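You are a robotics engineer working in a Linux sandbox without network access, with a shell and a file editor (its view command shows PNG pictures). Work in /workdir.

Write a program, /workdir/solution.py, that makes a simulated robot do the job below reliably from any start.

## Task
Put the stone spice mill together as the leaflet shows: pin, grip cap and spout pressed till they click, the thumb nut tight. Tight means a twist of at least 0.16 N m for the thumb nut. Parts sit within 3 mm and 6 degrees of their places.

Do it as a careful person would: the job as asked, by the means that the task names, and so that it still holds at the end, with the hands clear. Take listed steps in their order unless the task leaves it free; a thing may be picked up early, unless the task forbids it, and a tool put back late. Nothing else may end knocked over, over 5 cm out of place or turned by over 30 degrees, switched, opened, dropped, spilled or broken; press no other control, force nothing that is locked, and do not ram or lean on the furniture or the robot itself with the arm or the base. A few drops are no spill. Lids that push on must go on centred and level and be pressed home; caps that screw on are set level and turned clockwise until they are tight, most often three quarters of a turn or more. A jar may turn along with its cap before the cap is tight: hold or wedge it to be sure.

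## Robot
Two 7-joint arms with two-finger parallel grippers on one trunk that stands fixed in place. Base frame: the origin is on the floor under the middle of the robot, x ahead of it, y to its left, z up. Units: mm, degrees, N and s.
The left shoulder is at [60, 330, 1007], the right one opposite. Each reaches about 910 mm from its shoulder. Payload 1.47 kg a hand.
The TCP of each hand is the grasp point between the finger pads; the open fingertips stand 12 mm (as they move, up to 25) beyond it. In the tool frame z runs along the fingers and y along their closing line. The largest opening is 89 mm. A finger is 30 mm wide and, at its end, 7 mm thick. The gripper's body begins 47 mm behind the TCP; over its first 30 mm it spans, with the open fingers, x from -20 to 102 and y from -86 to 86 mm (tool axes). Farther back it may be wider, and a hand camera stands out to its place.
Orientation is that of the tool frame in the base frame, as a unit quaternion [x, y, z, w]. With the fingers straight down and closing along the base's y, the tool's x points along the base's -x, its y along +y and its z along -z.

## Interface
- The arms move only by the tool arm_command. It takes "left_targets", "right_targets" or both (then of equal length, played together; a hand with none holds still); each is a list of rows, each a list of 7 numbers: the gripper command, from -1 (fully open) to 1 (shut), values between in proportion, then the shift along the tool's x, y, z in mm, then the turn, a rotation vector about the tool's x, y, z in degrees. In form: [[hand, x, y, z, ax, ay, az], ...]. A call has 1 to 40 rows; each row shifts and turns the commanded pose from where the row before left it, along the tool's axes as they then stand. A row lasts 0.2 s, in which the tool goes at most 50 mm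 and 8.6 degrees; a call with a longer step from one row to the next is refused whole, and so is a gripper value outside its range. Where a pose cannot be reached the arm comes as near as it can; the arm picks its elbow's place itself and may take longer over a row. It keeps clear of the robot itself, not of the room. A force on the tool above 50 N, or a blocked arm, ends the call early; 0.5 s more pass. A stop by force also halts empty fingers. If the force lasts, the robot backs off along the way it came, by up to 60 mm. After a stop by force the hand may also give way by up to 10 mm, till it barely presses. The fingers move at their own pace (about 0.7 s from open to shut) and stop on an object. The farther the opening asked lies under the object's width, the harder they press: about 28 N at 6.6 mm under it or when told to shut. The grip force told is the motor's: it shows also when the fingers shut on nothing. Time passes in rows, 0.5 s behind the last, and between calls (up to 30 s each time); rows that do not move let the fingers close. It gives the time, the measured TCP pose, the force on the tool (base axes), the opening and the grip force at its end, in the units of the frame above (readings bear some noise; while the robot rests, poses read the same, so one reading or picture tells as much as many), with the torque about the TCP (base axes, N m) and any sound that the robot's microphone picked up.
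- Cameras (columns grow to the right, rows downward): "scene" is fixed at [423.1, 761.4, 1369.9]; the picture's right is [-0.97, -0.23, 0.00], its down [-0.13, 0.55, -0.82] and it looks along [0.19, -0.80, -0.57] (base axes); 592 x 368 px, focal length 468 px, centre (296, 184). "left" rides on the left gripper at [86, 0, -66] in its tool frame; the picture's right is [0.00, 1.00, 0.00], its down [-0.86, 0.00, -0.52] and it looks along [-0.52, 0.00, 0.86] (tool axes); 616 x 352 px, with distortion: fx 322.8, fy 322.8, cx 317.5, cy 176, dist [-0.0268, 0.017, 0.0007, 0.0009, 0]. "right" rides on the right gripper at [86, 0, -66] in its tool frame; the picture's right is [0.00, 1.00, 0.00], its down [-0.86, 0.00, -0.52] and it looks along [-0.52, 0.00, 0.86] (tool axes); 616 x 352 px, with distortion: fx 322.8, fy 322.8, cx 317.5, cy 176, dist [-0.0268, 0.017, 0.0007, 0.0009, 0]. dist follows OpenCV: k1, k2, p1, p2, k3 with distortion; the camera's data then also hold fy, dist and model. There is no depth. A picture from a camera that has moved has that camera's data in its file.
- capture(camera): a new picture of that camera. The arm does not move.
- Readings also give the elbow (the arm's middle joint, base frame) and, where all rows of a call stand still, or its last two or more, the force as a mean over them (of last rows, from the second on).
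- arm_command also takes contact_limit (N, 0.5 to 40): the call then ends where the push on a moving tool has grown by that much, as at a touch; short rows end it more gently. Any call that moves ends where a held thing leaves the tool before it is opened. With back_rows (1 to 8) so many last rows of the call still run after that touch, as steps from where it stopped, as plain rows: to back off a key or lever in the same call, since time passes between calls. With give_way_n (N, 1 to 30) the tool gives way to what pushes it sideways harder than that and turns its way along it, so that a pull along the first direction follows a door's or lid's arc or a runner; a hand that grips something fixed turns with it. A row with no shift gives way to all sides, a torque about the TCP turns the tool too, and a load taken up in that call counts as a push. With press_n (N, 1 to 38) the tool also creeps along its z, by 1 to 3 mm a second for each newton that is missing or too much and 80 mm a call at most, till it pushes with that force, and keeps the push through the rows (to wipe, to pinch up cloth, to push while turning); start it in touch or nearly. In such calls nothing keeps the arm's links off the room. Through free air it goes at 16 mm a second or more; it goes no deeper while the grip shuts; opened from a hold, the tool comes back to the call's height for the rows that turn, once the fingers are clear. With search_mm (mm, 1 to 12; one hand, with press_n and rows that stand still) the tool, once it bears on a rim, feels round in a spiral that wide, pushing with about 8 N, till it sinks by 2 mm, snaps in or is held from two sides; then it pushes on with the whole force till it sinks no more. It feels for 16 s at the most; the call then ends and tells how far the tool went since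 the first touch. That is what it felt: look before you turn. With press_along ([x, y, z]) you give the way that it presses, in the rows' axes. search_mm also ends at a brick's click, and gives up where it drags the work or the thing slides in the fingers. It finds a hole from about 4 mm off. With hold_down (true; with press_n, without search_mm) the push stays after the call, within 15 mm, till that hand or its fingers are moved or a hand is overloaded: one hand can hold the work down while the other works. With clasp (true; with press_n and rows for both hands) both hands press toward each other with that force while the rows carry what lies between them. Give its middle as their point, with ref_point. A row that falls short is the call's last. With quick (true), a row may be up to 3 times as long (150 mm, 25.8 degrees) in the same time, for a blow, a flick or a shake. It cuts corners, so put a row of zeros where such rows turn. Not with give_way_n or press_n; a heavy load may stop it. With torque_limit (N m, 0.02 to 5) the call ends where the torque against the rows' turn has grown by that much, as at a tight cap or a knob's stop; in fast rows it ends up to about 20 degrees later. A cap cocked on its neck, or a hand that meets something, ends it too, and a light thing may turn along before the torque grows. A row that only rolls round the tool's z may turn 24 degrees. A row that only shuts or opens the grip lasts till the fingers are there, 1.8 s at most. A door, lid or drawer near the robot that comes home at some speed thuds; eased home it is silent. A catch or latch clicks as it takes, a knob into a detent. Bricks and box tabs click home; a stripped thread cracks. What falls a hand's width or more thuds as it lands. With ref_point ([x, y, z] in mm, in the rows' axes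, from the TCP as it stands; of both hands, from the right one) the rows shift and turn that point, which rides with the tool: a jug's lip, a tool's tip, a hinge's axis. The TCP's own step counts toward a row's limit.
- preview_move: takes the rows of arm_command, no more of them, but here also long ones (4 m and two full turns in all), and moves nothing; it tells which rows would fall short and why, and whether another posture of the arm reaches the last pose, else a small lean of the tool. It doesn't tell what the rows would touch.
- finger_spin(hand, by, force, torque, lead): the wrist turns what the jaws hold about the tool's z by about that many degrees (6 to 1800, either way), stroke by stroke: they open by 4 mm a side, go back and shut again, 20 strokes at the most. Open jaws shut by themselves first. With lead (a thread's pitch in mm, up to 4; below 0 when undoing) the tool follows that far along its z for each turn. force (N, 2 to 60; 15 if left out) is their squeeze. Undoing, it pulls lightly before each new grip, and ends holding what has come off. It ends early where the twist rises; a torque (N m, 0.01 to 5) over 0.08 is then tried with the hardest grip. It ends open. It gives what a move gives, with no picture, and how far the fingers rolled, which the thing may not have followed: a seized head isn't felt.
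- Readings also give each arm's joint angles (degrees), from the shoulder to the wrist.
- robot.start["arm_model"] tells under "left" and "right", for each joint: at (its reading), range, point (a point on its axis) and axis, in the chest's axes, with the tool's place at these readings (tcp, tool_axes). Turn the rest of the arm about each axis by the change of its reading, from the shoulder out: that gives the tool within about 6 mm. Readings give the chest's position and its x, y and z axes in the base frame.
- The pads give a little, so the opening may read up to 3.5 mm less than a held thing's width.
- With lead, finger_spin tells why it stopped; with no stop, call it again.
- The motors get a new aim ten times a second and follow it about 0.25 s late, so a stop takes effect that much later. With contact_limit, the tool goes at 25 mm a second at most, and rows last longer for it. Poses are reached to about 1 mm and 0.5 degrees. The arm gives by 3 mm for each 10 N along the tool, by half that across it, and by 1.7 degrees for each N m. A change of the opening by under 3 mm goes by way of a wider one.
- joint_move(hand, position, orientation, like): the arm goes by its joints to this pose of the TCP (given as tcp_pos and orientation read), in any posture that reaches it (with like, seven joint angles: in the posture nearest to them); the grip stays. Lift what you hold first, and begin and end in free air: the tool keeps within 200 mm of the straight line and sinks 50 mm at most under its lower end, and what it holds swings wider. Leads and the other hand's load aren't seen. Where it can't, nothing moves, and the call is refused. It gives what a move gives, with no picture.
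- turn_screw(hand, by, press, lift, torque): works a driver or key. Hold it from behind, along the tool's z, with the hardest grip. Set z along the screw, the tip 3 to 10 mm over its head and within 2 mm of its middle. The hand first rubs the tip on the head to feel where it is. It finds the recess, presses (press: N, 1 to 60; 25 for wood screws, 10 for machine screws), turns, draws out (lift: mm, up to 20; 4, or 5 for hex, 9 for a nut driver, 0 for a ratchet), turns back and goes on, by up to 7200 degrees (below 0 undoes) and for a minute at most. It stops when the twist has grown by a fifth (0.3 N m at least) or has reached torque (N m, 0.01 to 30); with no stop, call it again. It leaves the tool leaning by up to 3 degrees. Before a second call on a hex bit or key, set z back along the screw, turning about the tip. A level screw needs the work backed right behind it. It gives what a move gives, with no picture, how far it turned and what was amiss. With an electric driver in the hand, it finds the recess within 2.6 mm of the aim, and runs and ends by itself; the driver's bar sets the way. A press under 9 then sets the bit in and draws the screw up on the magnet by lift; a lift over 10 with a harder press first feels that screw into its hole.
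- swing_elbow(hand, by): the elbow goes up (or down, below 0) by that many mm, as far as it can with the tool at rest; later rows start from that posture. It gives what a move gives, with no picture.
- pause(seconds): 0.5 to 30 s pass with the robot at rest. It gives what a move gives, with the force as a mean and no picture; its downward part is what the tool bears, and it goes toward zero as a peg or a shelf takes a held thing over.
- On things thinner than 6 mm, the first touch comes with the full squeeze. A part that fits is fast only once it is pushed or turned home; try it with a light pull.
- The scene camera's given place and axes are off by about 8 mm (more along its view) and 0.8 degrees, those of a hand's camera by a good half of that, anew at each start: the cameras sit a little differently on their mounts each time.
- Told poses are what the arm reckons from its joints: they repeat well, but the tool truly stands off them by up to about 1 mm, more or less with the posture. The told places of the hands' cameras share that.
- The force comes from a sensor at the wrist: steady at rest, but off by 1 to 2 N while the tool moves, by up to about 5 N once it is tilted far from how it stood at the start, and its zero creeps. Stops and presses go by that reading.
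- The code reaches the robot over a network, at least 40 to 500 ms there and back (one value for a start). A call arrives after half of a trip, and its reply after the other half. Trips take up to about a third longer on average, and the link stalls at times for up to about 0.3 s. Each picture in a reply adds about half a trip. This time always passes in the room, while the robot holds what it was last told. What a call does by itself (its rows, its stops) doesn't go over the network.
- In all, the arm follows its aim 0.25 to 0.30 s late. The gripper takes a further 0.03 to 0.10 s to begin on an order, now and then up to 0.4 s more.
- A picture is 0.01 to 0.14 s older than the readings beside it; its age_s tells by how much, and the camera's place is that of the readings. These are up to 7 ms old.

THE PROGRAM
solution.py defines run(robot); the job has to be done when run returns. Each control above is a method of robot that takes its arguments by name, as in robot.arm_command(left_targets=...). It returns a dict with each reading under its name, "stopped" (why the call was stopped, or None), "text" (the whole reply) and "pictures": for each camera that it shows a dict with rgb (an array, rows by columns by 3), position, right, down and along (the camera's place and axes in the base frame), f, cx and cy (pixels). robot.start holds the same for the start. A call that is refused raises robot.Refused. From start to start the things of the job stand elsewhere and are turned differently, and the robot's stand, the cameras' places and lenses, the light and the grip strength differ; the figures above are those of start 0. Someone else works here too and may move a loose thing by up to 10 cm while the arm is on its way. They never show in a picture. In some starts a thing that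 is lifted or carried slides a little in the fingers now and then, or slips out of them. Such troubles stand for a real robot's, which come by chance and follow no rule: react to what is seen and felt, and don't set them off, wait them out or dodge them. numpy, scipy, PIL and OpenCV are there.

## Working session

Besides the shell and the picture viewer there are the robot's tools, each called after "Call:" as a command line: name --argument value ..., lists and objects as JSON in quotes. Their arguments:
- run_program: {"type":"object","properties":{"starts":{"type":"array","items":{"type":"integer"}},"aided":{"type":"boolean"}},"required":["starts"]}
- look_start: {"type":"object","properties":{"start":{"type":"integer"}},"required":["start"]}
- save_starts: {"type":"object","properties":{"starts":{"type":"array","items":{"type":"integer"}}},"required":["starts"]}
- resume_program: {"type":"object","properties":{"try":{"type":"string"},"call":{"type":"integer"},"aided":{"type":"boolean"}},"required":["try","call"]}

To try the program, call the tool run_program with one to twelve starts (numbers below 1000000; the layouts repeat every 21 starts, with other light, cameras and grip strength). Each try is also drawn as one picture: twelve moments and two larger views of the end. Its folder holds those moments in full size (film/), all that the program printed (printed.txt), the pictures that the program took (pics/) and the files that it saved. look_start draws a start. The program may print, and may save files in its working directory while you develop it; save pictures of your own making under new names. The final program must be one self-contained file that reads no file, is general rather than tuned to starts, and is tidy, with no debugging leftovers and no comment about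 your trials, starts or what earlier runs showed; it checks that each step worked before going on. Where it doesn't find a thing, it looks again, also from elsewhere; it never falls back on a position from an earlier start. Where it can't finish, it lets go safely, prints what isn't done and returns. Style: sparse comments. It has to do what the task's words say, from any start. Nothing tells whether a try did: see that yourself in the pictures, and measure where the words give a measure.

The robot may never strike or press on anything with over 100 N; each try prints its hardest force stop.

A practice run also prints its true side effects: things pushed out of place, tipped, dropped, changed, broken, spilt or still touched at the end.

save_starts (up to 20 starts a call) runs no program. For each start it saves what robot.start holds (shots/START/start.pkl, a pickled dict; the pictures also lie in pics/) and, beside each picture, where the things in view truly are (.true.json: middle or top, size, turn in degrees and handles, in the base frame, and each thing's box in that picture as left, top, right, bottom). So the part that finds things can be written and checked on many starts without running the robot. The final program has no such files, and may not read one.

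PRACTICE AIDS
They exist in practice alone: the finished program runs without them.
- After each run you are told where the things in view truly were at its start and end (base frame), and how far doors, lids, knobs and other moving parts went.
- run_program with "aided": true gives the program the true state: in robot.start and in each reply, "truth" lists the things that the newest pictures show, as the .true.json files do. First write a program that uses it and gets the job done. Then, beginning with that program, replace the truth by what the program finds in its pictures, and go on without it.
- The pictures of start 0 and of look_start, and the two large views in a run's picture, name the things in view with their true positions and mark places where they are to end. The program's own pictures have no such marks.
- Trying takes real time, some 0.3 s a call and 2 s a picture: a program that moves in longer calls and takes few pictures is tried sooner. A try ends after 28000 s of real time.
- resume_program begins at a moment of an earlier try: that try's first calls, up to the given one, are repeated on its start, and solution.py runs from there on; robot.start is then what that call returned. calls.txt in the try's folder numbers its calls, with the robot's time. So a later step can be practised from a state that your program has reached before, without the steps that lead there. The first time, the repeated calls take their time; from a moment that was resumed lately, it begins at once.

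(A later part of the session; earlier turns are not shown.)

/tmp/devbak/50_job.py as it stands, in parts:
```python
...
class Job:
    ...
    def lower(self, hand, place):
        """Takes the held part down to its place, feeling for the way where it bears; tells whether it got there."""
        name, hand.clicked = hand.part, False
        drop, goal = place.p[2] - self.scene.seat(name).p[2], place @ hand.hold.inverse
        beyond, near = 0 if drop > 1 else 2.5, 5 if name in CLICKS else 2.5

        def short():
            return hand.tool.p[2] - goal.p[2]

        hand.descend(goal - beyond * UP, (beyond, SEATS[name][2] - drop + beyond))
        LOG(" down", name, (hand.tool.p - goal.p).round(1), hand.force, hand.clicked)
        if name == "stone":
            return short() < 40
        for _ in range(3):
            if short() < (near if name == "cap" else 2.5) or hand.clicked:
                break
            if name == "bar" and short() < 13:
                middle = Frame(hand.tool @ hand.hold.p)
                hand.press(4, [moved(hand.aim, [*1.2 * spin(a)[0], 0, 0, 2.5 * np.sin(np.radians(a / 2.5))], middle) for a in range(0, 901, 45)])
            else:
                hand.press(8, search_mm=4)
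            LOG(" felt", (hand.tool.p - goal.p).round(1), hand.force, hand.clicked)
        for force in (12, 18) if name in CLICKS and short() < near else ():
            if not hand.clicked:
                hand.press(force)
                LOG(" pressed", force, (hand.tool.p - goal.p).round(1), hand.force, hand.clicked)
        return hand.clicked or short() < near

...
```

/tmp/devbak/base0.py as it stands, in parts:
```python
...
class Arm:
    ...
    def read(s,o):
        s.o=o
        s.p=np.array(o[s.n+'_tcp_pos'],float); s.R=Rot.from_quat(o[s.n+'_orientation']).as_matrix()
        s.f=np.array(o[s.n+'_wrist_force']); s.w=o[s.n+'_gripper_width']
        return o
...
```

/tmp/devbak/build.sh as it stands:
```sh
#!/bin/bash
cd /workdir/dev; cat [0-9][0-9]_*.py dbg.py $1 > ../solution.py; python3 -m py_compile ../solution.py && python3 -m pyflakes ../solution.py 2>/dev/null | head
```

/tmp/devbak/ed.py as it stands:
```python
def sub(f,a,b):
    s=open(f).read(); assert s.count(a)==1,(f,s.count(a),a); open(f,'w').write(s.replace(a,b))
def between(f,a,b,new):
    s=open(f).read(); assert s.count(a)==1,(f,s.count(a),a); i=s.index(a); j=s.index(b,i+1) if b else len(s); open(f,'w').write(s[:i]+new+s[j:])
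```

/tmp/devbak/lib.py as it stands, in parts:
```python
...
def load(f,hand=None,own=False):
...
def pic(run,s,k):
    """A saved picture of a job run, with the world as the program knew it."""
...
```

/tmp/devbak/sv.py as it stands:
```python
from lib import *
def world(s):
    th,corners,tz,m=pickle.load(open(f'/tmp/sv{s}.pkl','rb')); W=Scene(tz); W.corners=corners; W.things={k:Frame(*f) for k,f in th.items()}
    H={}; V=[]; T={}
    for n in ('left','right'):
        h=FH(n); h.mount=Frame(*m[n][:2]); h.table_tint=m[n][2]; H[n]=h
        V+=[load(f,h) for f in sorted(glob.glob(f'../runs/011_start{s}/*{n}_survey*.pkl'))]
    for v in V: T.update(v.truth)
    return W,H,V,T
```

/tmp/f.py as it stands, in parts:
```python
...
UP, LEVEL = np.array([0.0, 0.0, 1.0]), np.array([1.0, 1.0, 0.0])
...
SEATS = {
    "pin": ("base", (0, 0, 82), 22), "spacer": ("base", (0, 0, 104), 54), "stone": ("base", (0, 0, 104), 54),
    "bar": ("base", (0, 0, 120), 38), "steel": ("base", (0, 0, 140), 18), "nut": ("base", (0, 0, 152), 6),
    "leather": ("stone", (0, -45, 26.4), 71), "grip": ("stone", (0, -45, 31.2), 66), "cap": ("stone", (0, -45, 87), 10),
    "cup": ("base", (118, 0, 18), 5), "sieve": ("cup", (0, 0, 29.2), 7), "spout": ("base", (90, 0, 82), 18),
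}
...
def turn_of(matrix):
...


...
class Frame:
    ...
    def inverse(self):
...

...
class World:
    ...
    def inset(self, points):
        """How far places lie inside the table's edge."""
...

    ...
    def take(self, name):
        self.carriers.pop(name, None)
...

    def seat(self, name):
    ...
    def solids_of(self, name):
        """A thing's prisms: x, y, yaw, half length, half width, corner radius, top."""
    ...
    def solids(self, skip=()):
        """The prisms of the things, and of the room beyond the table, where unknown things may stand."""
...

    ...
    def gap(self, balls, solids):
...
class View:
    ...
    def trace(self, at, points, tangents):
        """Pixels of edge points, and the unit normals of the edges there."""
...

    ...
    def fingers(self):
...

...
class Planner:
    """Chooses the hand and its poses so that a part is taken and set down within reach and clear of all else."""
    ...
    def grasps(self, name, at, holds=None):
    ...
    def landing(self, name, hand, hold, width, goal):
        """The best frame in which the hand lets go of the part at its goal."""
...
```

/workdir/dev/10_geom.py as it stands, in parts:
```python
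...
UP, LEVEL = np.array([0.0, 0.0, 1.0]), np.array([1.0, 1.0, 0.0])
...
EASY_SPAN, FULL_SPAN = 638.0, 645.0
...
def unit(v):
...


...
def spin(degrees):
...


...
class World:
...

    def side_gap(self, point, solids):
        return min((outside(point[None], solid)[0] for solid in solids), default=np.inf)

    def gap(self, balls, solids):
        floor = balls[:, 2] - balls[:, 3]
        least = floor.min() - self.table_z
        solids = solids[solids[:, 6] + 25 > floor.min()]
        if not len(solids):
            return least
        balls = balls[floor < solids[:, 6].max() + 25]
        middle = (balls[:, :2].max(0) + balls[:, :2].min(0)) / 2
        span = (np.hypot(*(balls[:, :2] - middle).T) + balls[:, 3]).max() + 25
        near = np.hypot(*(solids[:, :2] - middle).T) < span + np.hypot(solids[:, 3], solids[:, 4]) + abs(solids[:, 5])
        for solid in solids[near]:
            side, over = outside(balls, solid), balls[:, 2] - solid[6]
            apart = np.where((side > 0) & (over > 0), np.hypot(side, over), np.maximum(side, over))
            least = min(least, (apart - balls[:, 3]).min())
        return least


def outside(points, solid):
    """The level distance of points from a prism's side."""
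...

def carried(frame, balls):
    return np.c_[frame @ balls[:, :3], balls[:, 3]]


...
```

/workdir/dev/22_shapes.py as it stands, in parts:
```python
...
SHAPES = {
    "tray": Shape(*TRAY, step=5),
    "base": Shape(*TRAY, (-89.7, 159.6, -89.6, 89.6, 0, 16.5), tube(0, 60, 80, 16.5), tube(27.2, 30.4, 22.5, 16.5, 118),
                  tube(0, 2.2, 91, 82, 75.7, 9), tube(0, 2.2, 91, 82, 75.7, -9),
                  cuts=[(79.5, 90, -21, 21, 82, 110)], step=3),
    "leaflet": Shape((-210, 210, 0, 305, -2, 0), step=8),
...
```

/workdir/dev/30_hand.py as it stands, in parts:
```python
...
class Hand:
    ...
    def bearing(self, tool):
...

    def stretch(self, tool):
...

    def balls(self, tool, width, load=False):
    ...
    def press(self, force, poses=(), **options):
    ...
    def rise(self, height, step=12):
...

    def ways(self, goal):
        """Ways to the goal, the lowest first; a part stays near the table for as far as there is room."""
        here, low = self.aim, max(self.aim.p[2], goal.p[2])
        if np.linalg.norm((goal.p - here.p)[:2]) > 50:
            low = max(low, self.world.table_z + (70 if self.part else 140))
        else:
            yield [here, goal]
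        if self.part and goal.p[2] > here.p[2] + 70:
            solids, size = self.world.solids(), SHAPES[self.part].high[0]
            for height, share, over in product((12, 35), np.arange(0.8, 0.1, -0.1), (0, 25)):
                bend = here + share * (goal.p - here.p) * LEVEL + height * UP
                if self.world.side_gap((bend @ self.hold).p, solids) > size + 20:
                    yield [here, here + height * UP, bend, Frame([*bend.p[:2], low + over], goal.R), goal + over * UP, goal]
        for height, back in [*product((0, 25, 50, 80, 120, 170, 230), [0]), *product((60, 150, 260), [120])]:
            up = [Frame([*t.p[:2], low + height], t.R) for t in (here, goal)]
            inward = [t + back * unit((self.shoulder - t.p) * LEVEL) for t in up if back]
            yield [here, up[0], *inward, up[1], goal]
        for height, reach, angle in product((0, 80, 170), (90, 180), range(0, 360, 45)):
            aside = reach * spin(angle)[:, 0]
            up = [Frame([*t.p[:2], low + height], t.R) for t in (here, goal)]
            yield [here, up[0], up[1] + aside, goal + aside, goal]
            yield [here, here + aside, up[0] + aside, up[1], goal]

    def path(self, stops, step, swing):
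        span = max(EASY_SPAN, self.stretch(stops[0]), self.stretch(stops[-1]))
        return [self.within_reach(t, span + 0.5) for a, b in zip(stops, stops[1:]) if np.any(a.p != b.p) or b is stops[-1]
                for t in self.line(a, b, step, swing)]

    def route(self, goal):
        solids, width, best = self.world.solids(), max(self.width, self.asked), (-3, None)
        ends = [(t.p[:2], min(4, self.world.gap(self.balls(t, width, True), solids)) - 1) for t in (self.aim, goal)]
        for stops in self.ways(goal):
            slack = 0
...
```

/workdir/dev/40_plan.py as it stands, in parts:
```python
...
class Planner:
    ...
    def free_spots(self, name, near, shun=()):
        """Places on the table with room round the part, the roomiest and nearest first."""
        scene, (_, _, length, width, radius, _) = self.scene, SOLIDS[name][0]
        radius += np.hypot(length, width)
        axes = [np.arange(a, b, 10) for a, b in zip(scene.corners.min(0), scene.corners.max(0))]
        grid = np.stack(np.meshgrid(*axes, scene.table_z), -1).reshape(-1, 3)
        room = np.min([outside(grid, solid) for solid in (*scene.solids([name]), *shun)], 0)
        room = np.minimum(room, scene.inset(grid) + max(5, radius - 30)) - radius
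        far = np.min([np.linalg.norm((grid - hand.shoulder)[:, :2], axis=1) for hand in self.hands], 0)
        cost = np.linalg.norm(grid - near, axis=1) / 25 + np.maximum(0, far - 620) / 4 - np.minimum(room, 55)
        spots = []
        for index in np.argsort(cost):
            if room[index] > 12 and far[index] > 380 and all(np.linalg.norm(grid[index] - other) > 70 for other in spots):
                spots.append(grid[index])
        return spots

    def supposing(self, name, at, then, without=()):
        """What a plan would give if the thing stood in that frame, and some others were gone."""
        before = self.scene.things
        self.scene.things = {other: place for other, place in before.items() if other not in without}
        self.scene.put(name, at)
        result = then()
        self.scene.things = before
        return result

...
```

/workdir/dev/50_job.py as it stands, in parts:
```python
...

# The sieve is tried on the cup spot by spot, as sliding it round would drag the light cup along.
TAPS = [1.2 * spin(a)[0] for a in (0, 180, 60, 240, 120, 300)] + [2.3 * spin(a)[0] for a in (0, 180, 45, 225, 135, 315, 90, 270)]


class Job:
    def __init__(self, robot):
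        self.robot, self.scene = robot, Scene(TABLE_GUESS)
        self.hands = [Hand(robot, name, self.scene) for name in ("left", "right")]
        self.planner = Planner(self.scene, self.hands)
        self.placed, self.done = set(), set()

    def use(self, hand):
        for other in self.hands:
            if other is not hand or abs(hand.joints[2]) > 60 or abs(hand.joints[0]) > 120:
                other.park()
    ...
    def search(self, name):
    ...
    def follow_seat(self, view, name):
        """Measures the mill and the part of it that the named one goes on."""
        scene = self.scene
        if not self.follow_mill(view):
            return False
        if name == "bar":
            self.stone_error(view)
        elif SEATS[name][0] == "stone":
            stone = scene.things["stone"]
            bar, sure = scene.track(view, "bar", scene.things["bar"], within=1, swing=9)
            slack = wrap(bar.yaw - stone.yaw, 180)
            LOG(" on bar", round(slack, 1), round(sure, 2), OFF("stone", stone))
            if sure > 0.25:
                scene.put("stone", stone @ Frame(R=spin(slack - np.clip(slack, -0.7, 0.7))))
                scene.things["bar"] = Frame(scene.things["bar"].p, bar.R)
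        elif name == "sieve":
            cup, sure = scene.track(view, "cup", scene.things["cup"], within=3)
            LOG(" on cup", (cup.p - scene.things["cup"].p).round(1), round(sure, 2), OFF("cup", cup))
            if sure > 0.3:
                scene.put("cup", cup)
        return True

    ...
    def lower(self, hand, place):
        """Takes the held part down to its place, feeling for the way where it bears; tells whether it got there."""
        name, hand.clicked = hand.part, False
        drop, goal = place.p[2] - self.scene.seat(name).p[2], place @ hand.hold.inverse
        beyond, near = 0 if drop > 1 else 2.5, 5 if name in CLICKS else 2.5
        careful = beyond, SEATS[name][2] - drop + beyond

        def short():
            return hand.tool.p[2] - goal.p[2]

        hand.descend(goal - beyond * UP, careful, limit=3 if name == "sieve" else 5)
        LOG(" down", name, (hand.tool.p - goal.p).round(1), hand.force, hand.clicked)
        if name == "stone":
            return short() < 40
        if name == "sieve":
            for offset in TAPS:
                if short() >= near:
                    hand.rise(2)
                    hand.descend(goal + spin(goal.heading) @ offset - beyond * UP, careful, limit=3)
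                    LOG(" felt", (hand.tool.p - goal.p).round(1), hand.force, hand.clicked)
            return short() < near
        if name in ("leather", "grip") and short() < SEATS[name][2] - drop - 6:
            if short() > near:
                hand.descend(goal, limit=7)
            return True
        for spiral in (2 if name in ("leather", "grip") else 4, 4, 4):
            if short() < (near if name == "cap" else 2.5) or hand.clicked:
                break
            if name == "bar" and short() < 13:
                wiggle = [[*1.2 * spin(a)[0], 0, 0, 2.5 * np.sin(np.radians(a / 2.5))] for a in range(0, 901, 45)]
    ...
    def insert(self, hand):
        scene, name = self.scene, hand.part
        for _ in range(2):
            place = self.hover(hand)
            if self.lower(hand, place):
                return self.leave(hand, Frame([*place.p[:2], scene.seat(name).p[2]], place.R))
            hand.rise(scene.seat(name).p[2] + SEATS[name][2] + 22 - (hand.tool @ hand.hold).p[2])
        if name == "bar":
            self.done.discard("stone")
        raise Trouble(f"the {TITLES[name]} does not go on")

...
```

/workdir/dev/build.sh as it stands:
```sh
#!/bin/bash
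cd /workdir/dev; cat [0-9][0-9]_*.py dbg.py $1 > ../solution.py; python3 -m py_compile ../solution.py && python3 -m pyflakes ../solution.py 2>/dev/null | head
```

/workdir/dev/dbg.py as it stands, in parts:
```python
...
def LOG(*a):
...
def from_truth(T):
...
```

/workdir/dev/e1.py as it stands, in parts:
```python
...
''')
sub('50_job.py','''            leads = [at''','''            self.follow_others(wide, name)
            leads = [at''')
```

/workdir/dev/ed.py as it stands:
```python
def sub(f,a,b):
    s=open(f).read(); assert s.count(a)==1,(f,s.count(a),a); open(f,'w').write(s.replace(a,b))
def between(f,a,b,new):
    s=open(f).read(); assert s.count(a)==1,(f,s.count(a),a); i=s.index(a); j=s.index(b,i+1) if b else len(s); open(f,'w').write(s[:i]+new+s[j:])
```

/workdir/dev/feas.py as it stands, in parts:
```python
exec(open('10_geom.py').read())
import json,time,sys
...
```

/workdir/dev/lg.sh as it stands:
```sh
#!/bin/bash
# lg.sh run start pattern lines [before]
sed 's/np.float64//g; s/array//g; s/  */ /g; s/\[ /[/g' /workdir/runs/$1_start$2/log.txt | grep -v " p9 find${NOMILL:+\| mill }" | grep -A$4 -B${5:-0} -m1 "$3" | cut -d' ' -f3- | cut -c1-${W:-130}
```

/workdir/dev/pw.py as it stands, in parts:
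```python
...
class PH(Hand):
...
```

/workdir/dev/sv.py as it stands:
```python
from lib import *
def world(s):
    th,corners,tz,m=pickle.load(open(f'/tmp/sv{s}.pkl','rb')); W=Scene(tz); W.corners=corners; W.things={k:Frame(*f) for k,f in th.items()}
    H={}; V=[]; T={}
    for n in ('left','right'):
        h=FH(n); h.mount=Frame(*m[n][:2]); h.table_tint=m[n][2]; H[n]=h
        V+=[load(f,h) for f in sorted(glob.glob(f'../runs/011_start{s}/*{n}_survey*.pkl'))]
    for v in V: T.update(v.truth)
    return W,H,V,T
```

View /workdir/runs/026_start91/film.png

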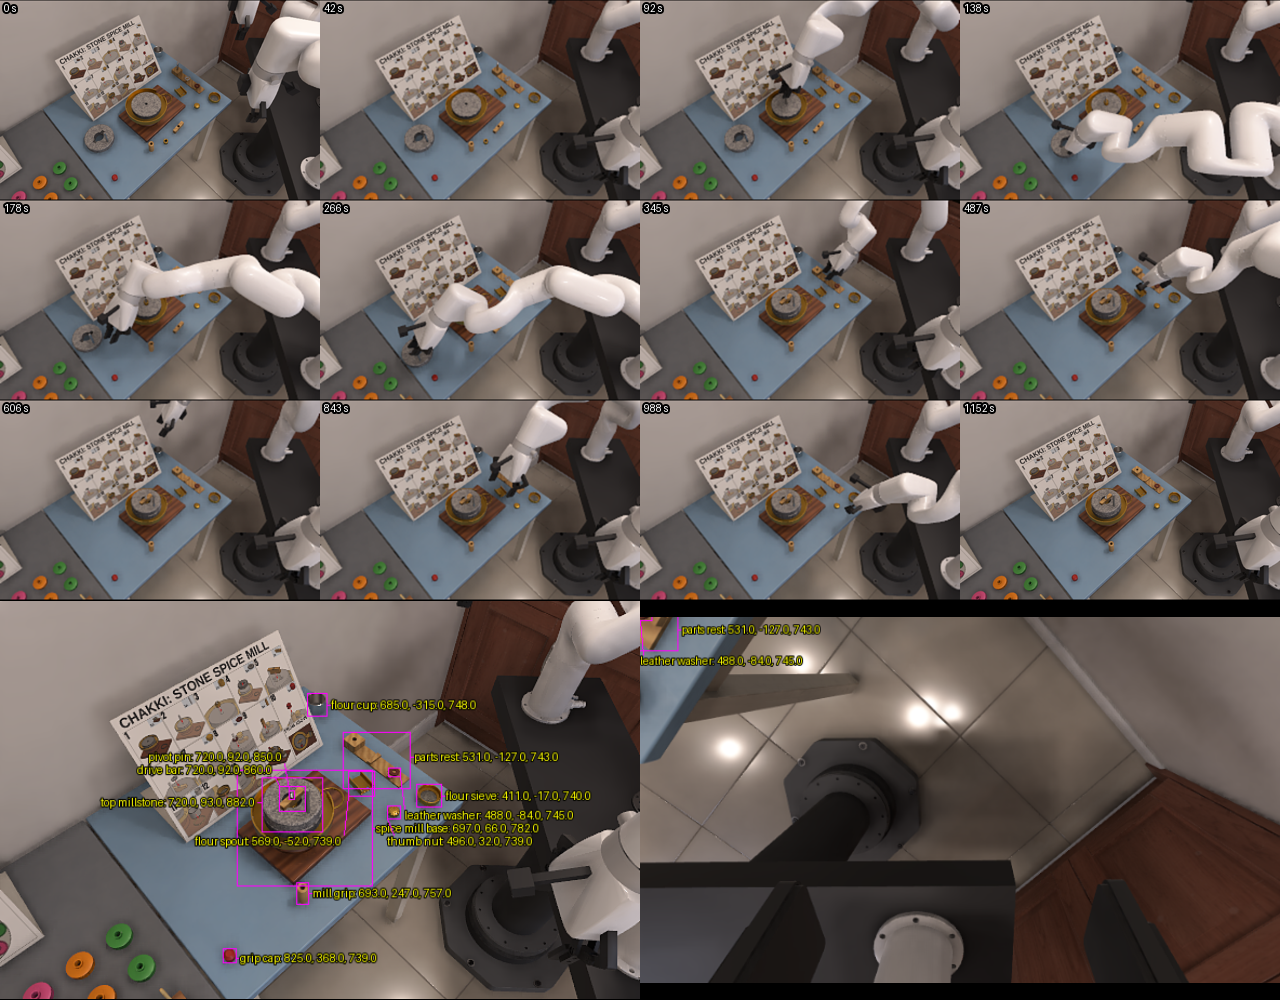

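```bash
cd /workdir/dev; export OMP_NUM_THREADS=1; cat pw.py; cat > t43.py <<'E'
from pw import *
def cases(runs):
    for run in runs:
      for d in sorted(glob.glob(f'/workdir/runs/{run:03d}_start*')):
        s=d.split('start')[1]; L=open(d+'/log.txt').read().split('\n')
        for i,l in enumerate(L):
            m=re.match(r'\S+ \S+ p(\d+)  pick (\w+)',l)
            if m and ' shut' in L[i+1] and 'None False' in L[i-1] and (' held' in L[i+2] or 'slipped' in L[i+2]): yield run,s,int(m[1]),m[2]
def setup(run,s,k,n):
    v,W=pic(run,s,k); h=PH(v.hand.name,W); P=Planner(W,[h]); at=W.things[n]
    tool=v.tool-max(P.rise(n,at),0)*UP
    g=[g for g in P.grasps(n,at)]; P.fine=True; g+=P.grasps(n,at)
    g=min(g,key=lambda g:np.linalg.norm(turn_of(g.tool.R.T@v.tool.R))+np.linalg.norm((g.tool.p-v.tool.p)*[1,1,.01]))
    h.hold=g.tool.inverse@at; h.part=n; h.span=h.width=g.width; h.asked=0; h.sag=0; h.aim=h.tool=g.tool+P.rise(n,at)*UP
    h.joints=np.array(v.o['last'][h.name+'_joint angles']); W.take(n); seat=W.seat(n)
    place=P.landing(n,h,h.hold,g.width+1.5,seat).place
    return h,W,place and Frame(seat.p+P.rise(n,seat)*UP,place.R)@h.hold.inverse
def one(c):
    h,W,goal=setup(*c)
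    if goal is None: return
    t=time.time()
    try: stops=h.route(goal)
    except Trouble: return
    P=np.array([(t@h.hold).p for t in h.path(stops,8,5)]); z=P[:,2]-W.table_z
    high=P[z>75]; edge=W.inset(high).min() if len(high) else 999
    return (*c,len(stops),round(edge),round(W.inset(P[0])),round(time.time()-t,1))
if __name__=='__main__':
    from multiprocessing import Pool
    R=[r for r in Pool(2).map(one,list(cases(map(int,sys.argv[1:])))) if r]
    e=np.array([r[5] for r in R]); print(len(R),'edge<60',(e<60).sum(),'<100',(e<100).sum(),'<130',(e<130).sum(),'time',np.percentile([r[-1] for r in R],[50,90,100]))
    print(' '.join(f'{r[1]}/{r[2]}{r[3]}:n{r[4]},{r[5]}' for r in R if r[5]<100))
E
python3 t43.py 23 26
```

```text
from sv import *
class PH(Hand):
    def __init__(s,n,W):
        s.name,s.world=n,W; s.side=1 if n=='left' else -1; s.shoulder=np.array([60,330*s.side,1007.]); s.part=None; s.parked=False; s.mishaps=[]
def pworld(s,upto=None):
    W,H,V,T=world(s); lf=W.things['leaflet']; W.things=dict(T); W.things['leaflet']=lf; W.table_z=730
    for n in SEATS:
        if n==upto or upto is None: break
        W.things[n]=W.seat(n)-(7.5*UP if n=='nut' else 0)
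    return W,Planner(W,[PH(n,W) for n in ('left','right')]),V
285 edge<60 50 <100 142 <130 194 time [0.1 0.1 1.7]
66/13spacer:n6,89 66/26steel:n4,49 66/29nut:n4,52 66/34leather:n4,48 66/37grip:n6,97 66/51sieve:n4,82 66/55spout:n4,96 70/13spacer:n4,61 70/23bar:n4,71 70/26steel:n4,68 70/29nut:n4,91 70/34leather:n4,68 70/37grip:n4,78 70/44cup:n4,43 70/47sieve:n4,60 73/10pin:n4,67 73/26bar:n4,52 73/29steel:n4,77 73/37leather:n4,77 73/43cap:n4,66 74/21bar:n4,83 74/24steel:n4,74 74/32leather:n4,87 74/35grip:n4,91 74/41cup:n4,54 74/44sieve:n4,39 74/50sieve:n4,9 74/53spout:n4,82 75/10pin:n4,61 75/13spacer:n6,83 75/33bar:n4,39 75/36steel:n4,55 75/44nut:n4,91 75/49leather:n4,50 75/55cap:n6,80 75/64spout:n4,99 76/13spacer:n6,67 76/18stone:n4,50 76/27steel:n4,67 76/30nut:n4,80 76/35leather:n4,72 76/41cap:n6,86 76/47sieve:n4,91 78/16stone:n4,80 79/10pin:n4,75 79/22bar:n4,37 79/25steel:n4,76 79/28nut:n4,59 79/33leather:n4,77 79/36grip:n6,77 79/48spout:n4,58 80/37steel:n4,46 80/40nut:n6,79 80/48grip:n4,91 80/51cap:n6,87 80/60spout:n4,77 81/32nut:n4,23 81/37leather:n4,43 81/43cap:n6,87 81/46cup:n4,36 82/10pin:n6,39 82/32bar:n4,46 82/38nut:n4,51 82/49cap:n6,90 82/55sieve:n4,51 82/58spout:n4,57 83/10pin:n4,63 83/13spacer:n4,31 83/20bar:n4,93 83/23steel:n4,67 83/39grip:n4,51 83/43cap:n6,87 83/49sieve:n4,82 83/52spout:n4,76 84/23steel:n4,70 84/26nut:n6,97 84/31leather:n4,70 84/34grip:n6,97 84/37cap:n4,89 84/50sieve:n4,90 85/34steel:n4,40 85/37nut:n4,74 85/42leather:n4,45 86/24steel:n4,58 86/32leather:n4,58 86/38cap:n4,57 86/47spout:n4,57 87/13spacer:n6,89 87/31steel:n4,49 87/34nut:n4,50 87/39leather:n4,48 87/42grip:n6,96 87/51sieve:n4,56 87/54spout:n4,96 88/33nut:n4,36 88/38leather:n4,57 88/47cup:n4,60 88/50sieve:n4,79 88/55spout:n4,80 89/10pin:n4,64 89/13spacer:n6,94 89/21bar:n4,64 89/24steel:n4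,63 89/27nut:n4,54 89/32leather:n4,61 89/47spout:n6,91 90/10pin:n4,57 90/36stone:n4,38 90/44steel:n4,53 90/47nut:n4,72 90/55grip:n6,78 90/63cap:n6,78 90/69sieve:n4,40 91/13spacer:n4,61 91/44bar:n4,72 91/47steel:n4,68 92/13spacer:n4,61 92/26steel:n4,61 92/29nut:n4,8 92/34leather:n4,62 92/40cap:n6,82 92/45cup:n5,90 92/53spout:n4,46 93/13spacer:n4,79 93/24steel:n4,50 93/27nut:n4,52 93/35grip:n6,66 93/38cap:n6,91 93/41cup:n4,68 93/59spout:n6,99 94/10pin:n4,66 94/31bar:n4,51 94/34steel:n4,76 94/42leather:n6,80 94/48cap:n4,65 95/28bar:n4,85 95/31steel:n4,74 95/39leather:n4,87 95/46grip:n4,92 95/52cup:n4,54 95/55sieve:n4,39 95/66spout:n4,81
```

```bash
cd /workdir/dev; export OMP_NUM_THREADS=1; cat > t44.py <<'E'
from t43 import *
for c in ((26,'91',47,'steel'),(26,'86',24,'steel'),(26,'88',33,'nut'),(26,'86',38,'cap')):
    h,W,goal=setup(*c); solids=W.solids(); width=h.width
    ends = [(t.p[:2], min(4, W.gap(h.balls(t, width, True), solids)) - 1) for t in (h.aim, goal)]
    print(c,h.aim.p,goal.p,ends)
    for stops in list(h.ways(goal))[:12]:
        if len(stops)!=6: break
        worst=(99,)
        for t in h.path(stops,12,5):
            need = min(18, *[gap + 0.2 * np.linalg.norm(t.p[:2] - p) for p, gap in ends])
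            B=h.balls(t,width,True); g=W.gap(B,solids)
            if g-need<worst[0]:
                who=min(W.things,key=lambda n:W.gap(B+[0,0,0,0],np.array(W.solids_of(n)))); 
                worst=(round(g-need,1),round(need),t.p.round(),who,round(B[:,2].min()-730))
        print('  ',stops[2].p.round(),worst)
E
python3 t44.py
```

```text
(26, '91', 47, 'steel') [ 530.2  -130.84  791.  ] [717.78  88.37 934.72] [(array([ 530.2 , -130.84]), 3), (array([717.78,  88.37]), 3)]
(26, '86', 24, 'steel') [ 717.83 -215.6   789.36] [697.82  92.79 934.92] [(array([ 717.83, -215.6 ]), 3), (array([697.82,  92.79]), 3)]
(26, '88', 33, 'nut') [ 520.99 -209.27  790.95] [732.44  28.16 947.49] [(array([ 520.99, -209.27]), 3), (array([732.44,  28.16]), 3)]
(26, '86', 38, 'cap') [546.52 157.5  787.24] [651.94 101.52 988.64] [(array([546.52, 157.5 ]), 3), (array([651.94, 101.52]), 3)]
   [568. 146. 799.] (np.float64(-9.2), 8, array([568., 146., 823.]), 'grip', 49)
   [568. 146. 799.] (np.float64(-9.2), 8, array([568., 146., 823.]), 'grip', 49)
   [568. 146. 822.] (np.float64(-8.9), 8, array([568., 146., 822.]), 'grip', 49)
   [568. 146. 822.] (np.float64(-8.9), 8, array([568., 146., 822.]), 'grip', 49)
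```

```bash
cd /workdir/dev; export OMP_NUM_THREADS=1; cat > t45.py <<'E'
from lib import *
for d in sorted(glob.glob('/workdir/runs/0[12][0-9]_start*')):
    run=int(d.split('/')[-1][:3]); s=d.split('start')[1]
    if run in (18,22) or run<12 or not os.path.exists(d+'/trace.txt'): continue
    L=open(d+'/trace.txt').read().split('\n'); G=[l for l in open(d+'/log.txt') if 'slipped out' in l]; j=0
    for i,l in enumerate(L):
        if 'slipped out' in l and l.startswith('##'):
            n=l.split()[2]; k=int(re.search(r' p(\d+) ',G[j])[1]); j+=1
            t=L[i-1]; p=np.array(re.search(r'p\[(.*?)\]',t)[1].split(),float); heard=re.search(r"heard: ([^']*)",t)
            v,W=pic(run,s,k); home=v.truth.get(n); T=None
            for kk in range(k+1,k+14):
                try: o=pickle.load(open(f'{d}/p{kk:03d}.pkl','rb'))
                except Exception: break
                T=from_truth(o['truth']).get(n)
                if T: break
            print(run,s,n,'z',round(p[2]-730),'moved',home and round(np.linalg.norm((p-home.mid)[:2])),'inset',round(W.inset(p)),'->',T and (round(np.linalg.norm((T.mid-p)[:2])),round(T.mid[2]-730),T.true_tilt),heard and heard[1])
E
python3 t45.py
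```

```text
12 0 bar z 265 moved 141 inset 171 -> (89, 10, 0) thud
12 5 cup z 81 moved 2 inset 227 -> (3, 36, 0) None
17 0 leather z 236 moved 1 inset 64 -> (31, 7, 180) None
17 12 sieve z 132 moved 71 inset 195 -> (85, 19, 26) thud
17 3 stone z 241 moved 52 inset 119 -> (31, 48, 0) None
17 5 cap z 243 moved 1 inset 47 -> (1107, -719, 86) thud, thud
19 39 nut z 54 moved 1 inset 24 -> (1, 9, 0) None
20 47 sieve z 134 moved 62 inset 211 -> (53, 10, 0) thud
20 48 nut z 190 moved 3 inset 71 -> (5, 9, 0) None
20 50 cup z 77 moved 9 inset 269 -> (13, 36, 0) None
20 51 bar z 57 moved 1 inset 87 -> (6, 10, 0) None
20 52 steel z 59 moved 1 inset 76 -> (1, 15, 0) None
20 55 steel z 60 moved 2 inset 65 -> (2, 15, 0) None
21 61 stone z 274 moved 57 inset 111 -> (30, 48, 0) None
21 61 sieve z 54 moved 3 inset 53 -> (8, 10, 0) None
21 67 leather z 221 moved 1 inset 56 -> (32, 7, 180) None
21 71 bar z 215 moved 70 inset 124 -> (67, 10, 0) thud
21 71 sieve z 105 moved 150 inset 243 -> (98, 10, 0) None
23 74 sieve z 108 moved 58 inset 85 -> (86, 10, 0) None
23 78 nut z 205 moved 61 inset 139 -> (11, 14, 90) None
23 83 nut z 55 moved 3 inset 24 -> (4, 9, 0) NoneTraceback (most recent call last):
  File "/workdir/dev/t45.py", line 5, in <module>
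    L=open(d+'/trace.txt').read().split('\n'); G=[l for l in open(d+'/log.txt') if 'slipped out' in l]; j=0
                                                             ~~~~^^^^^^^^^^^^^^
FileNotFoundError: [Errno 2] No such file or directory: '/workdir/runs/024_start78/log.txt'
```

```bash
cd /workdir/dev; export OMP_NUM_THREADS=1; grep -n "side_gap" [0-9]*.py; python3 - <<'E'
from ed import *
between('10_geom.py','    def side_gap(self, point, solids):','    def gap(self, balls, solids):','''    def room(self, solids):
        """Places all over the table, and how far each lies from the solids."""
        axes = [np.arange(a, b, 10) for a, b in zip(self.corners.min(0), self.corners.max(0))]
        grid = np.stack(np.meshgrid(*axes, self.table_z), -1).reshape(-1, 3)
        return grid, np.min([outside(grid, solid) for solid in solids], 0)

    def lifting_spots(self, name, here, goal):
        """Where a part is best raised on its way: well inside the table's edge, over free ground, and not far round."""
        grid, room = self.room(self.solids())
        room -= SHAPES[name].high[0]
        way = sum(np.linalg.norm((grid - end)[:, :2], axis=1) for end in (here, goal))
        cost = 0.35 * way - np.minimum(self.inset(grid), 150) - np.minimum(room, 35)
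        return spread(grid[room > 12], cost[room > 12], 35)[:8]

''')
sub('10_geom.py','def carried(frame, balls):','''def spread(places, costs, apart):
    """The places, the cheapest first, without those that lie near a cheaper one."""
    places, kept = places[np.argsort(costs)], []
    while len(places):
        kept.append(places[0])
        places = places[np.linalg.norm(places - places[0], axis=1) > apart]
    return kept


def carried(frame, balls):''')
between('40_plan.py','        axes = [np.arange(a, b, 10)','    def supposing(','''        grid, room = scene.room((*scene.solids([name]), *shun))
        room = np.minimum(room, scene.inset(grid) + max(5, radius - 30)) - radius
        far = np.min([np.linalg.norm((grid - hand.shoulder)[:, :2], axis=1) for hand in self.hands], 0)
        cost = np.linalg.norm(grid - near, axis=1) / 25 + np.maximum(0, far - 620) / 4 - np.minimum(room, 55)
        usable = (room > 12) & (far > 380)
        return spread(grid[usable], cost[usable], 70)

''')
between('30_hand.py','            solids, size = self.world.solids(), SHAPES','        for height, back in','''            held = (here @ self.hold).p
            for spot, height, over in product(self.world.lifting_spots(self.part, held, (goal @ self.hold).p), (12, 35, 55), (0, 25)):
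                bend = here + (spot - held) * LEVEL + height * UP
                top = Frame([*bend.p[:2], low + over], goal.R)
                if all(300 < self.stretch(t) < FULL_SPAN and abs(self.bearing(t)) < 135 for t in (bend, top)):
                    yield [here, here + height * UP, bend, top, goal + over * UP, goal]
''')
E
sed -i 's/return (\*c,len(stops),round(edge),round(W.inset(P\[0\])),/return (*c,len(stops),round(edge),round(W.inset(P[0])),len(stops)==6 and round(stops[1].p[2]-stops[0].p[2]),len(P)*8,/' t43.py; sed -i 's/^    print(.\ ..join(f.{r\[1\]}/    print(Counter(r[7] for r in R),np.percentile([r[8] for r in R],[10,50,90,100]));print(" ".join(f'"'"'{r[1]}/' t43.py; python3 t43.py 23 26
```

```text
10_geom.py:256:    def side_gap(self, point, solids):
30_hand.py:147:                if self.world.side_gap((bend @ self.hold).p, solids) > size + 20:
285 edge<60 28 <100 71 <130 89 time [0.1 0.3 2.3]
Counter({12: 127, False: 69, 35: 67, 55: 22}) [267.2 456.  560.  776. ]
66/13spacer:n6,56 66/29nut:n4,52 66/37grip:n6,92 66/40cap:n6,74 66/51sieve:n4,82 66/55spout:n6,96 70/13spacer:n4,61 70/23bar:n4,71 70/41cap:n6,52 70/44cup:n4,43 70/47sieve:n4,60 73/26bar:n6,52 73/43cap:n6,66 74/21bar:n4,83 74/41cup:n4,54 74/44sieve:n4,39 74/50sieve:n4,9 75/10pin:n6,61 75/33bar:n6,39 75/36steel:n6,55 75/44nut:n4,91 75/55cap:n6,90 76/18stone:n6,45 76/41cap:n6,80 76/47sieve:n4,91 78/16stone:n6,75 79/22bar:n6,37 79/28nut:n6,59 79/36grip:n6,70 80/10pin:n6,43 80/48grip:n6,92 80/51cap:n6,65 81/46cup:n4,36 82/32bar:n4,46 82/38nut:n6,51 82/55sieve:n4,51 83/49sieve:n4,82 83/52spout:n4,76 84/23steel:n6,70 84/50sieve:n4,90 85/37nut:n6,74 87/13spacer:n6,56 87/34nut:n4,50 87/42grip:n6,92 87/51sieve:n4,56 87/54spout:n6,96 88/47cup:n4,60 88/50sieve:n4,79 89/10pin:n6,64 89/21bar:n4,64 89/24steel:n6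,63 90/10pin:n6,57 90/36stone:n6,64 90/47nut:n4,72 90/55grip:n6,90 90/63cap:n6,80 90/69sieve:n4,40 91/13spacer:n4,61 91/44bar:n4,72 92/13spacer:n4,61 92/26steel:n4,61 92/29nut:n4,8 92/45cup:n5,90 92/53spout:n4,46 93/13spacer:n6,79 93/41cup:n4,68 94/31bar:n6,51 94/48cap:n6,65 95/28bar:n4,85 95/52cup:n4,54 95/55sieve:n4,39
```

```bash
cd /workdir/dev; export OMP_NUM_THREADS=1; python3 - <<'E'
from ed import *
between('30_hand.py','    def ways(self, goal):','    def path(','''    def ways(self, goal):
        """Ways to the goal, the lowest first; a part stays near the table till it is well inside the edge."""
        here, low = self.aim, max(self.aim.p[2], goal.p[2])
        far = np.linalg.norm((goal.p - here.p)[:2]) > 50
        if far:
            low = max(low, self.world.table_z + (70 if self.part else 140))
        else:
            yield [here, goal]

        def raised(tool, height):
            return Frame([*tool.p[:2], low + height], tool.R)

        if self.part and far and here.p[2] < self.world.table_z + 130:
            held = (here @ self.hold).p
            if low < here.p[2] + 40:
                yield [here, raised(here, 0), raised(goal, 0), goal]
            for spot in self.world.lifting_spots(self.part, held, (goal @ self.hold).p):
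                for height, over in product((12, 35, 55), (0, 25) if low > here.p[2] + 70 else (25, 50, 90)):
                    bend = here + (spot - held) * LEVEL + height * UP
                    top = raised(Frame(bend.p, goal.R), over)
                    if all(280 < self.stretch(t) < FULL_SPAN and abs(self.bearing(t)) < 135 for t in (bend, top)):
                        yield [here, here + height * UP, bend, top, raised(goal, over), goal]
        for height, back in [*product((0, 25, 50, 80, 120, 170, 230), [0]), *product((60, 150, 260), [120])]:
            up = raised(here, height), raised(goal, height)
            inward = [t + back * unit((self.shoulder - t.p) * LEVEL) for t in up if back]
            yield [here, up[0], *inward, up[1], goal]
        for height, reach, angle in product((0, 80, 170), (90, 180), range(0, 360, 45)):
            aside, up = reach * spin(angle)[:, 0], (raised(here, height), raised(goal, height))
            yield [here, up[0], up[1] + aside, goal + aside, goal]
            yield [here, here + aside, up[0] + aside, up[1], goal]

''')
sub('10_geom.py','cost[room > 12], 35)[:8]','cost[room > 12], 40)[:16]')
E
sed -i 's/high=P\[z>75\]/high=P[z>95]/' t43.py; python3 t43.py 23 26
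```

```text
285 edge<60 9 <100 29 <130 50 time [0.1 0.5 8.3]
Counter({12: 158, 35: 87, 55: 23, False: 17}) [328.  464.  564.8 776. ]
66/29nut:n4,52 66/37grip:n6,92 70/13spacer:n6,55 70/23bar:n4,71 70/44cup:n6,30 74/21bar:n4,83 75/55cap:n6,90 76/18stone:n6,45 76/41cap:n6,90 76/47sieve:n6,80 78/16stone:n6,83 79/36grip:n6,70 80/48grip:n6,92 81/46cup:n6,40 82/32bar:n6,48 82/55sieve:n6,70 84/50sieve:n4,90 87/34nut:n4,50 87/42grip:n6,92 89/21bar:n4,64 90/36stone:n6,64 90/55grip:n6,90 90/63cap:n6,90 91/13spacer:n6,55 91/44bar:n4,72 92/26steel:n4,61 92/29nut:n4,8 92/45cup:n5,90 95/28bar:n4,85
```

```bash
cd /workdir/dev; export OMP_NUM_THREADS=1; python3 - <<'E'
from ed import *
sub('30_hand.py','''            for spot in self.world.lifting_spots(self.part, held, (goal @ self.hold).p):
                for height, over in product((12, 35, 55), (0, 25) if low > here.p[2] + 70 else (25, 50, 90)):
''','''            for overs, spot in product(((0, 25), (70,)), self.world.lifting_spots(self.part, held, (goal @ self.hold).p)):
                for height, over in product((12, 35, 55), overs):
''')
between('50_job.py','''
# The sieve is tried on the cup''','''

class Job''','')
sub('50_job.py','''        careful = beyond, SEATS[name][2] - drop + beyond
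''','')
sub('50_job.py','careful, limit=3 if name == "sieve" else 5)','(beyond, SEATS[name][2] - drop + beyond))')
between('50_job.py','''        if name == "sieve":
            for offset in TAPS''','''        if name in ("leather", "grip") and short()''','''        if name == "sieve" and short() >= near:
            hand.press(8, search_mm=4)
            LOG(" felt", (hand.tool.p - goal.p).round(1), hand.force, hand.clicked)
            return short() < 1.8
''')
sub('50_job.py','''        scene, name = self.scene, hand.part
        for _ in range(2):
''','''        """Fits the held part; the sieve gets one go for each grasp, as a miss tips it in the fingers."""
        scene, name = self.scene, hand.part
        for _ in range(1 if name == "sieve" else 2):
''')
E
sed -n 1,12p 50_job.py; python3 t43.py 23 26; NOMILL=1 W=140 ./lg.sh 026 90 "TROUBLE pin" 22 | cut -c1-120
```

```text
LOOSE = ("stone", "rest", "cup", "sieve", "spout", "bar", "grip", "cap", "nut", "spacer", "pin", "steel", "leather")
CLICKS = {"pin": (0, 0, 76), "cap": (0, 0, 19), "spout": (-8, 0, 3)}
FAINT = {"pin": 0.1, "steel": 0.15, "stone": 0.35}
TABLE_GUESS, NUT_TRAVEL, NUT_PITCH = 730.0, 7.5, 1.25
STONE_PLAY, STONE_WEIGHT = np.array([1.1, 0.6, 3.5]), 7.0


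class Job:
    def __init__(self, robot):
        self.robot, self.scene = robot, Scene(TABLE_GUESS)
285 edge<60 5 <100 27 <130 46 time [0.1 0.5 7.2]
Counter({12: 167, 35: 90, 55: 22, False: 6}) [320. 464. 576. 776.]
66/23bar:n6,85 66/29nut:n6,92 66/37grip:n6,92 70/13spacer:n6,55 70/23bar:n6,76 74/21bar:n6,86 75/55cap:n6,90 76/18stone:n6,45 76/41cap:n6,90 76/47sieve:n4,91 78/16stone:n6,83 79/36grip:n6,70 80/48grip:n6,92 82/32bar:n6,48 82/55sieve:n6,30 84/50sieve:n4,90 87/28bar:n6,85 87/34nut:n6,92 87/42grip:n6,92 89/21bar:n6,90 90/36stone:n6,64 90/55grip:n6,90 90/63cap:n6,90 91/13spacer:n6,55 91/44bar:n6,76 92/45cup:n5,90 95/28bar:n6,86
p10 TROUBLE pin the pivot pin slipped out of the fingers 
p12 glimpse pin []
p14 checked pin 0.15 [706.6 48.3 812.2] 0 true d[-42.6 -211.3 -115. ] tilt90 wide 12
p15 glimpse pin [([666., -160., 735.])]
p17 checked pin 0.53 [640.5 -132.2 735.2] 90 true d[-2.1 -3.1 -0.2] tilt90 wide 15
p17 plan pin 27.4 sieve (('right', 0, 14, 0), -1) (([530., -89., 730.]), 0) False
p18 pick sieve [-3.4 -3.6 0. ] 0.0 0.45 true[-1.4 -0.6 -0.2]
p18 shut 56.3 [-0.4 0. 0.3] [0.5 0.5 0.4]
p19 held sieve [-0. -0. -0.8] 0.41 0.35 true[-1.2 0.1 -0.1] xy[0. -0.2] 0.36
p19 aside sieve 0 [0.8 0.2 -0.2] [0.3 0.6 0.3]
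p19 plan pin 105.7 pin (('right', 3, 17, (0.0)), 117) (([676., -159., 735.]), 87) False
p20 pick pin [-3.2 0.5 0. ] 2.2 0.33 true d[-1.3 -3.2 -0.2] tilt90
p20 shut 9.9 [-0.6 0.2 0.4] [0.7 0.4 0.1]
p21 held pin [0. -0.1 -14.9] 0.27 0.14 true[-37.8 -10.8 -6.3] tilt87 xy[-0.6 -0.9] 0.37
p21 aside pin 87 [-0. 0.7 -2.2] [0.6 0.4 1.2]
p22 glimpse pin [([640., -172., 735.])]
p24 checked pin 0.47 [675.9 -161.2 735.2] 90 true d[-1.2 0.2 -0.2] tilt90 wide 22
p24 plan pin 30.6 pin (('right', 2, 49, (0.0)), -2) (([549., -280., 730.]), 1) False
p25 pick pin [-0.1 -0.1 0. ] -0.5 0.49 true d[-1. 0. -0.2] tilt90
p25 shut 9.6 [0.5 0.4 -0.6] [0.7 -0.1 0. ]
p26 held pin [-0. 0. 0.4] 0.35 0.22 true[0.3 0.5 0.4] tilt1 xy[0. 0.9] 0.47
p26 aside pin 1 [0.1 -0.1 -1. ] [0.2 0.3 0.8]
p27 glimpse pin []
```

```bash
cd /workdir/dev; ./build.sh
```

```text
(no output)
```

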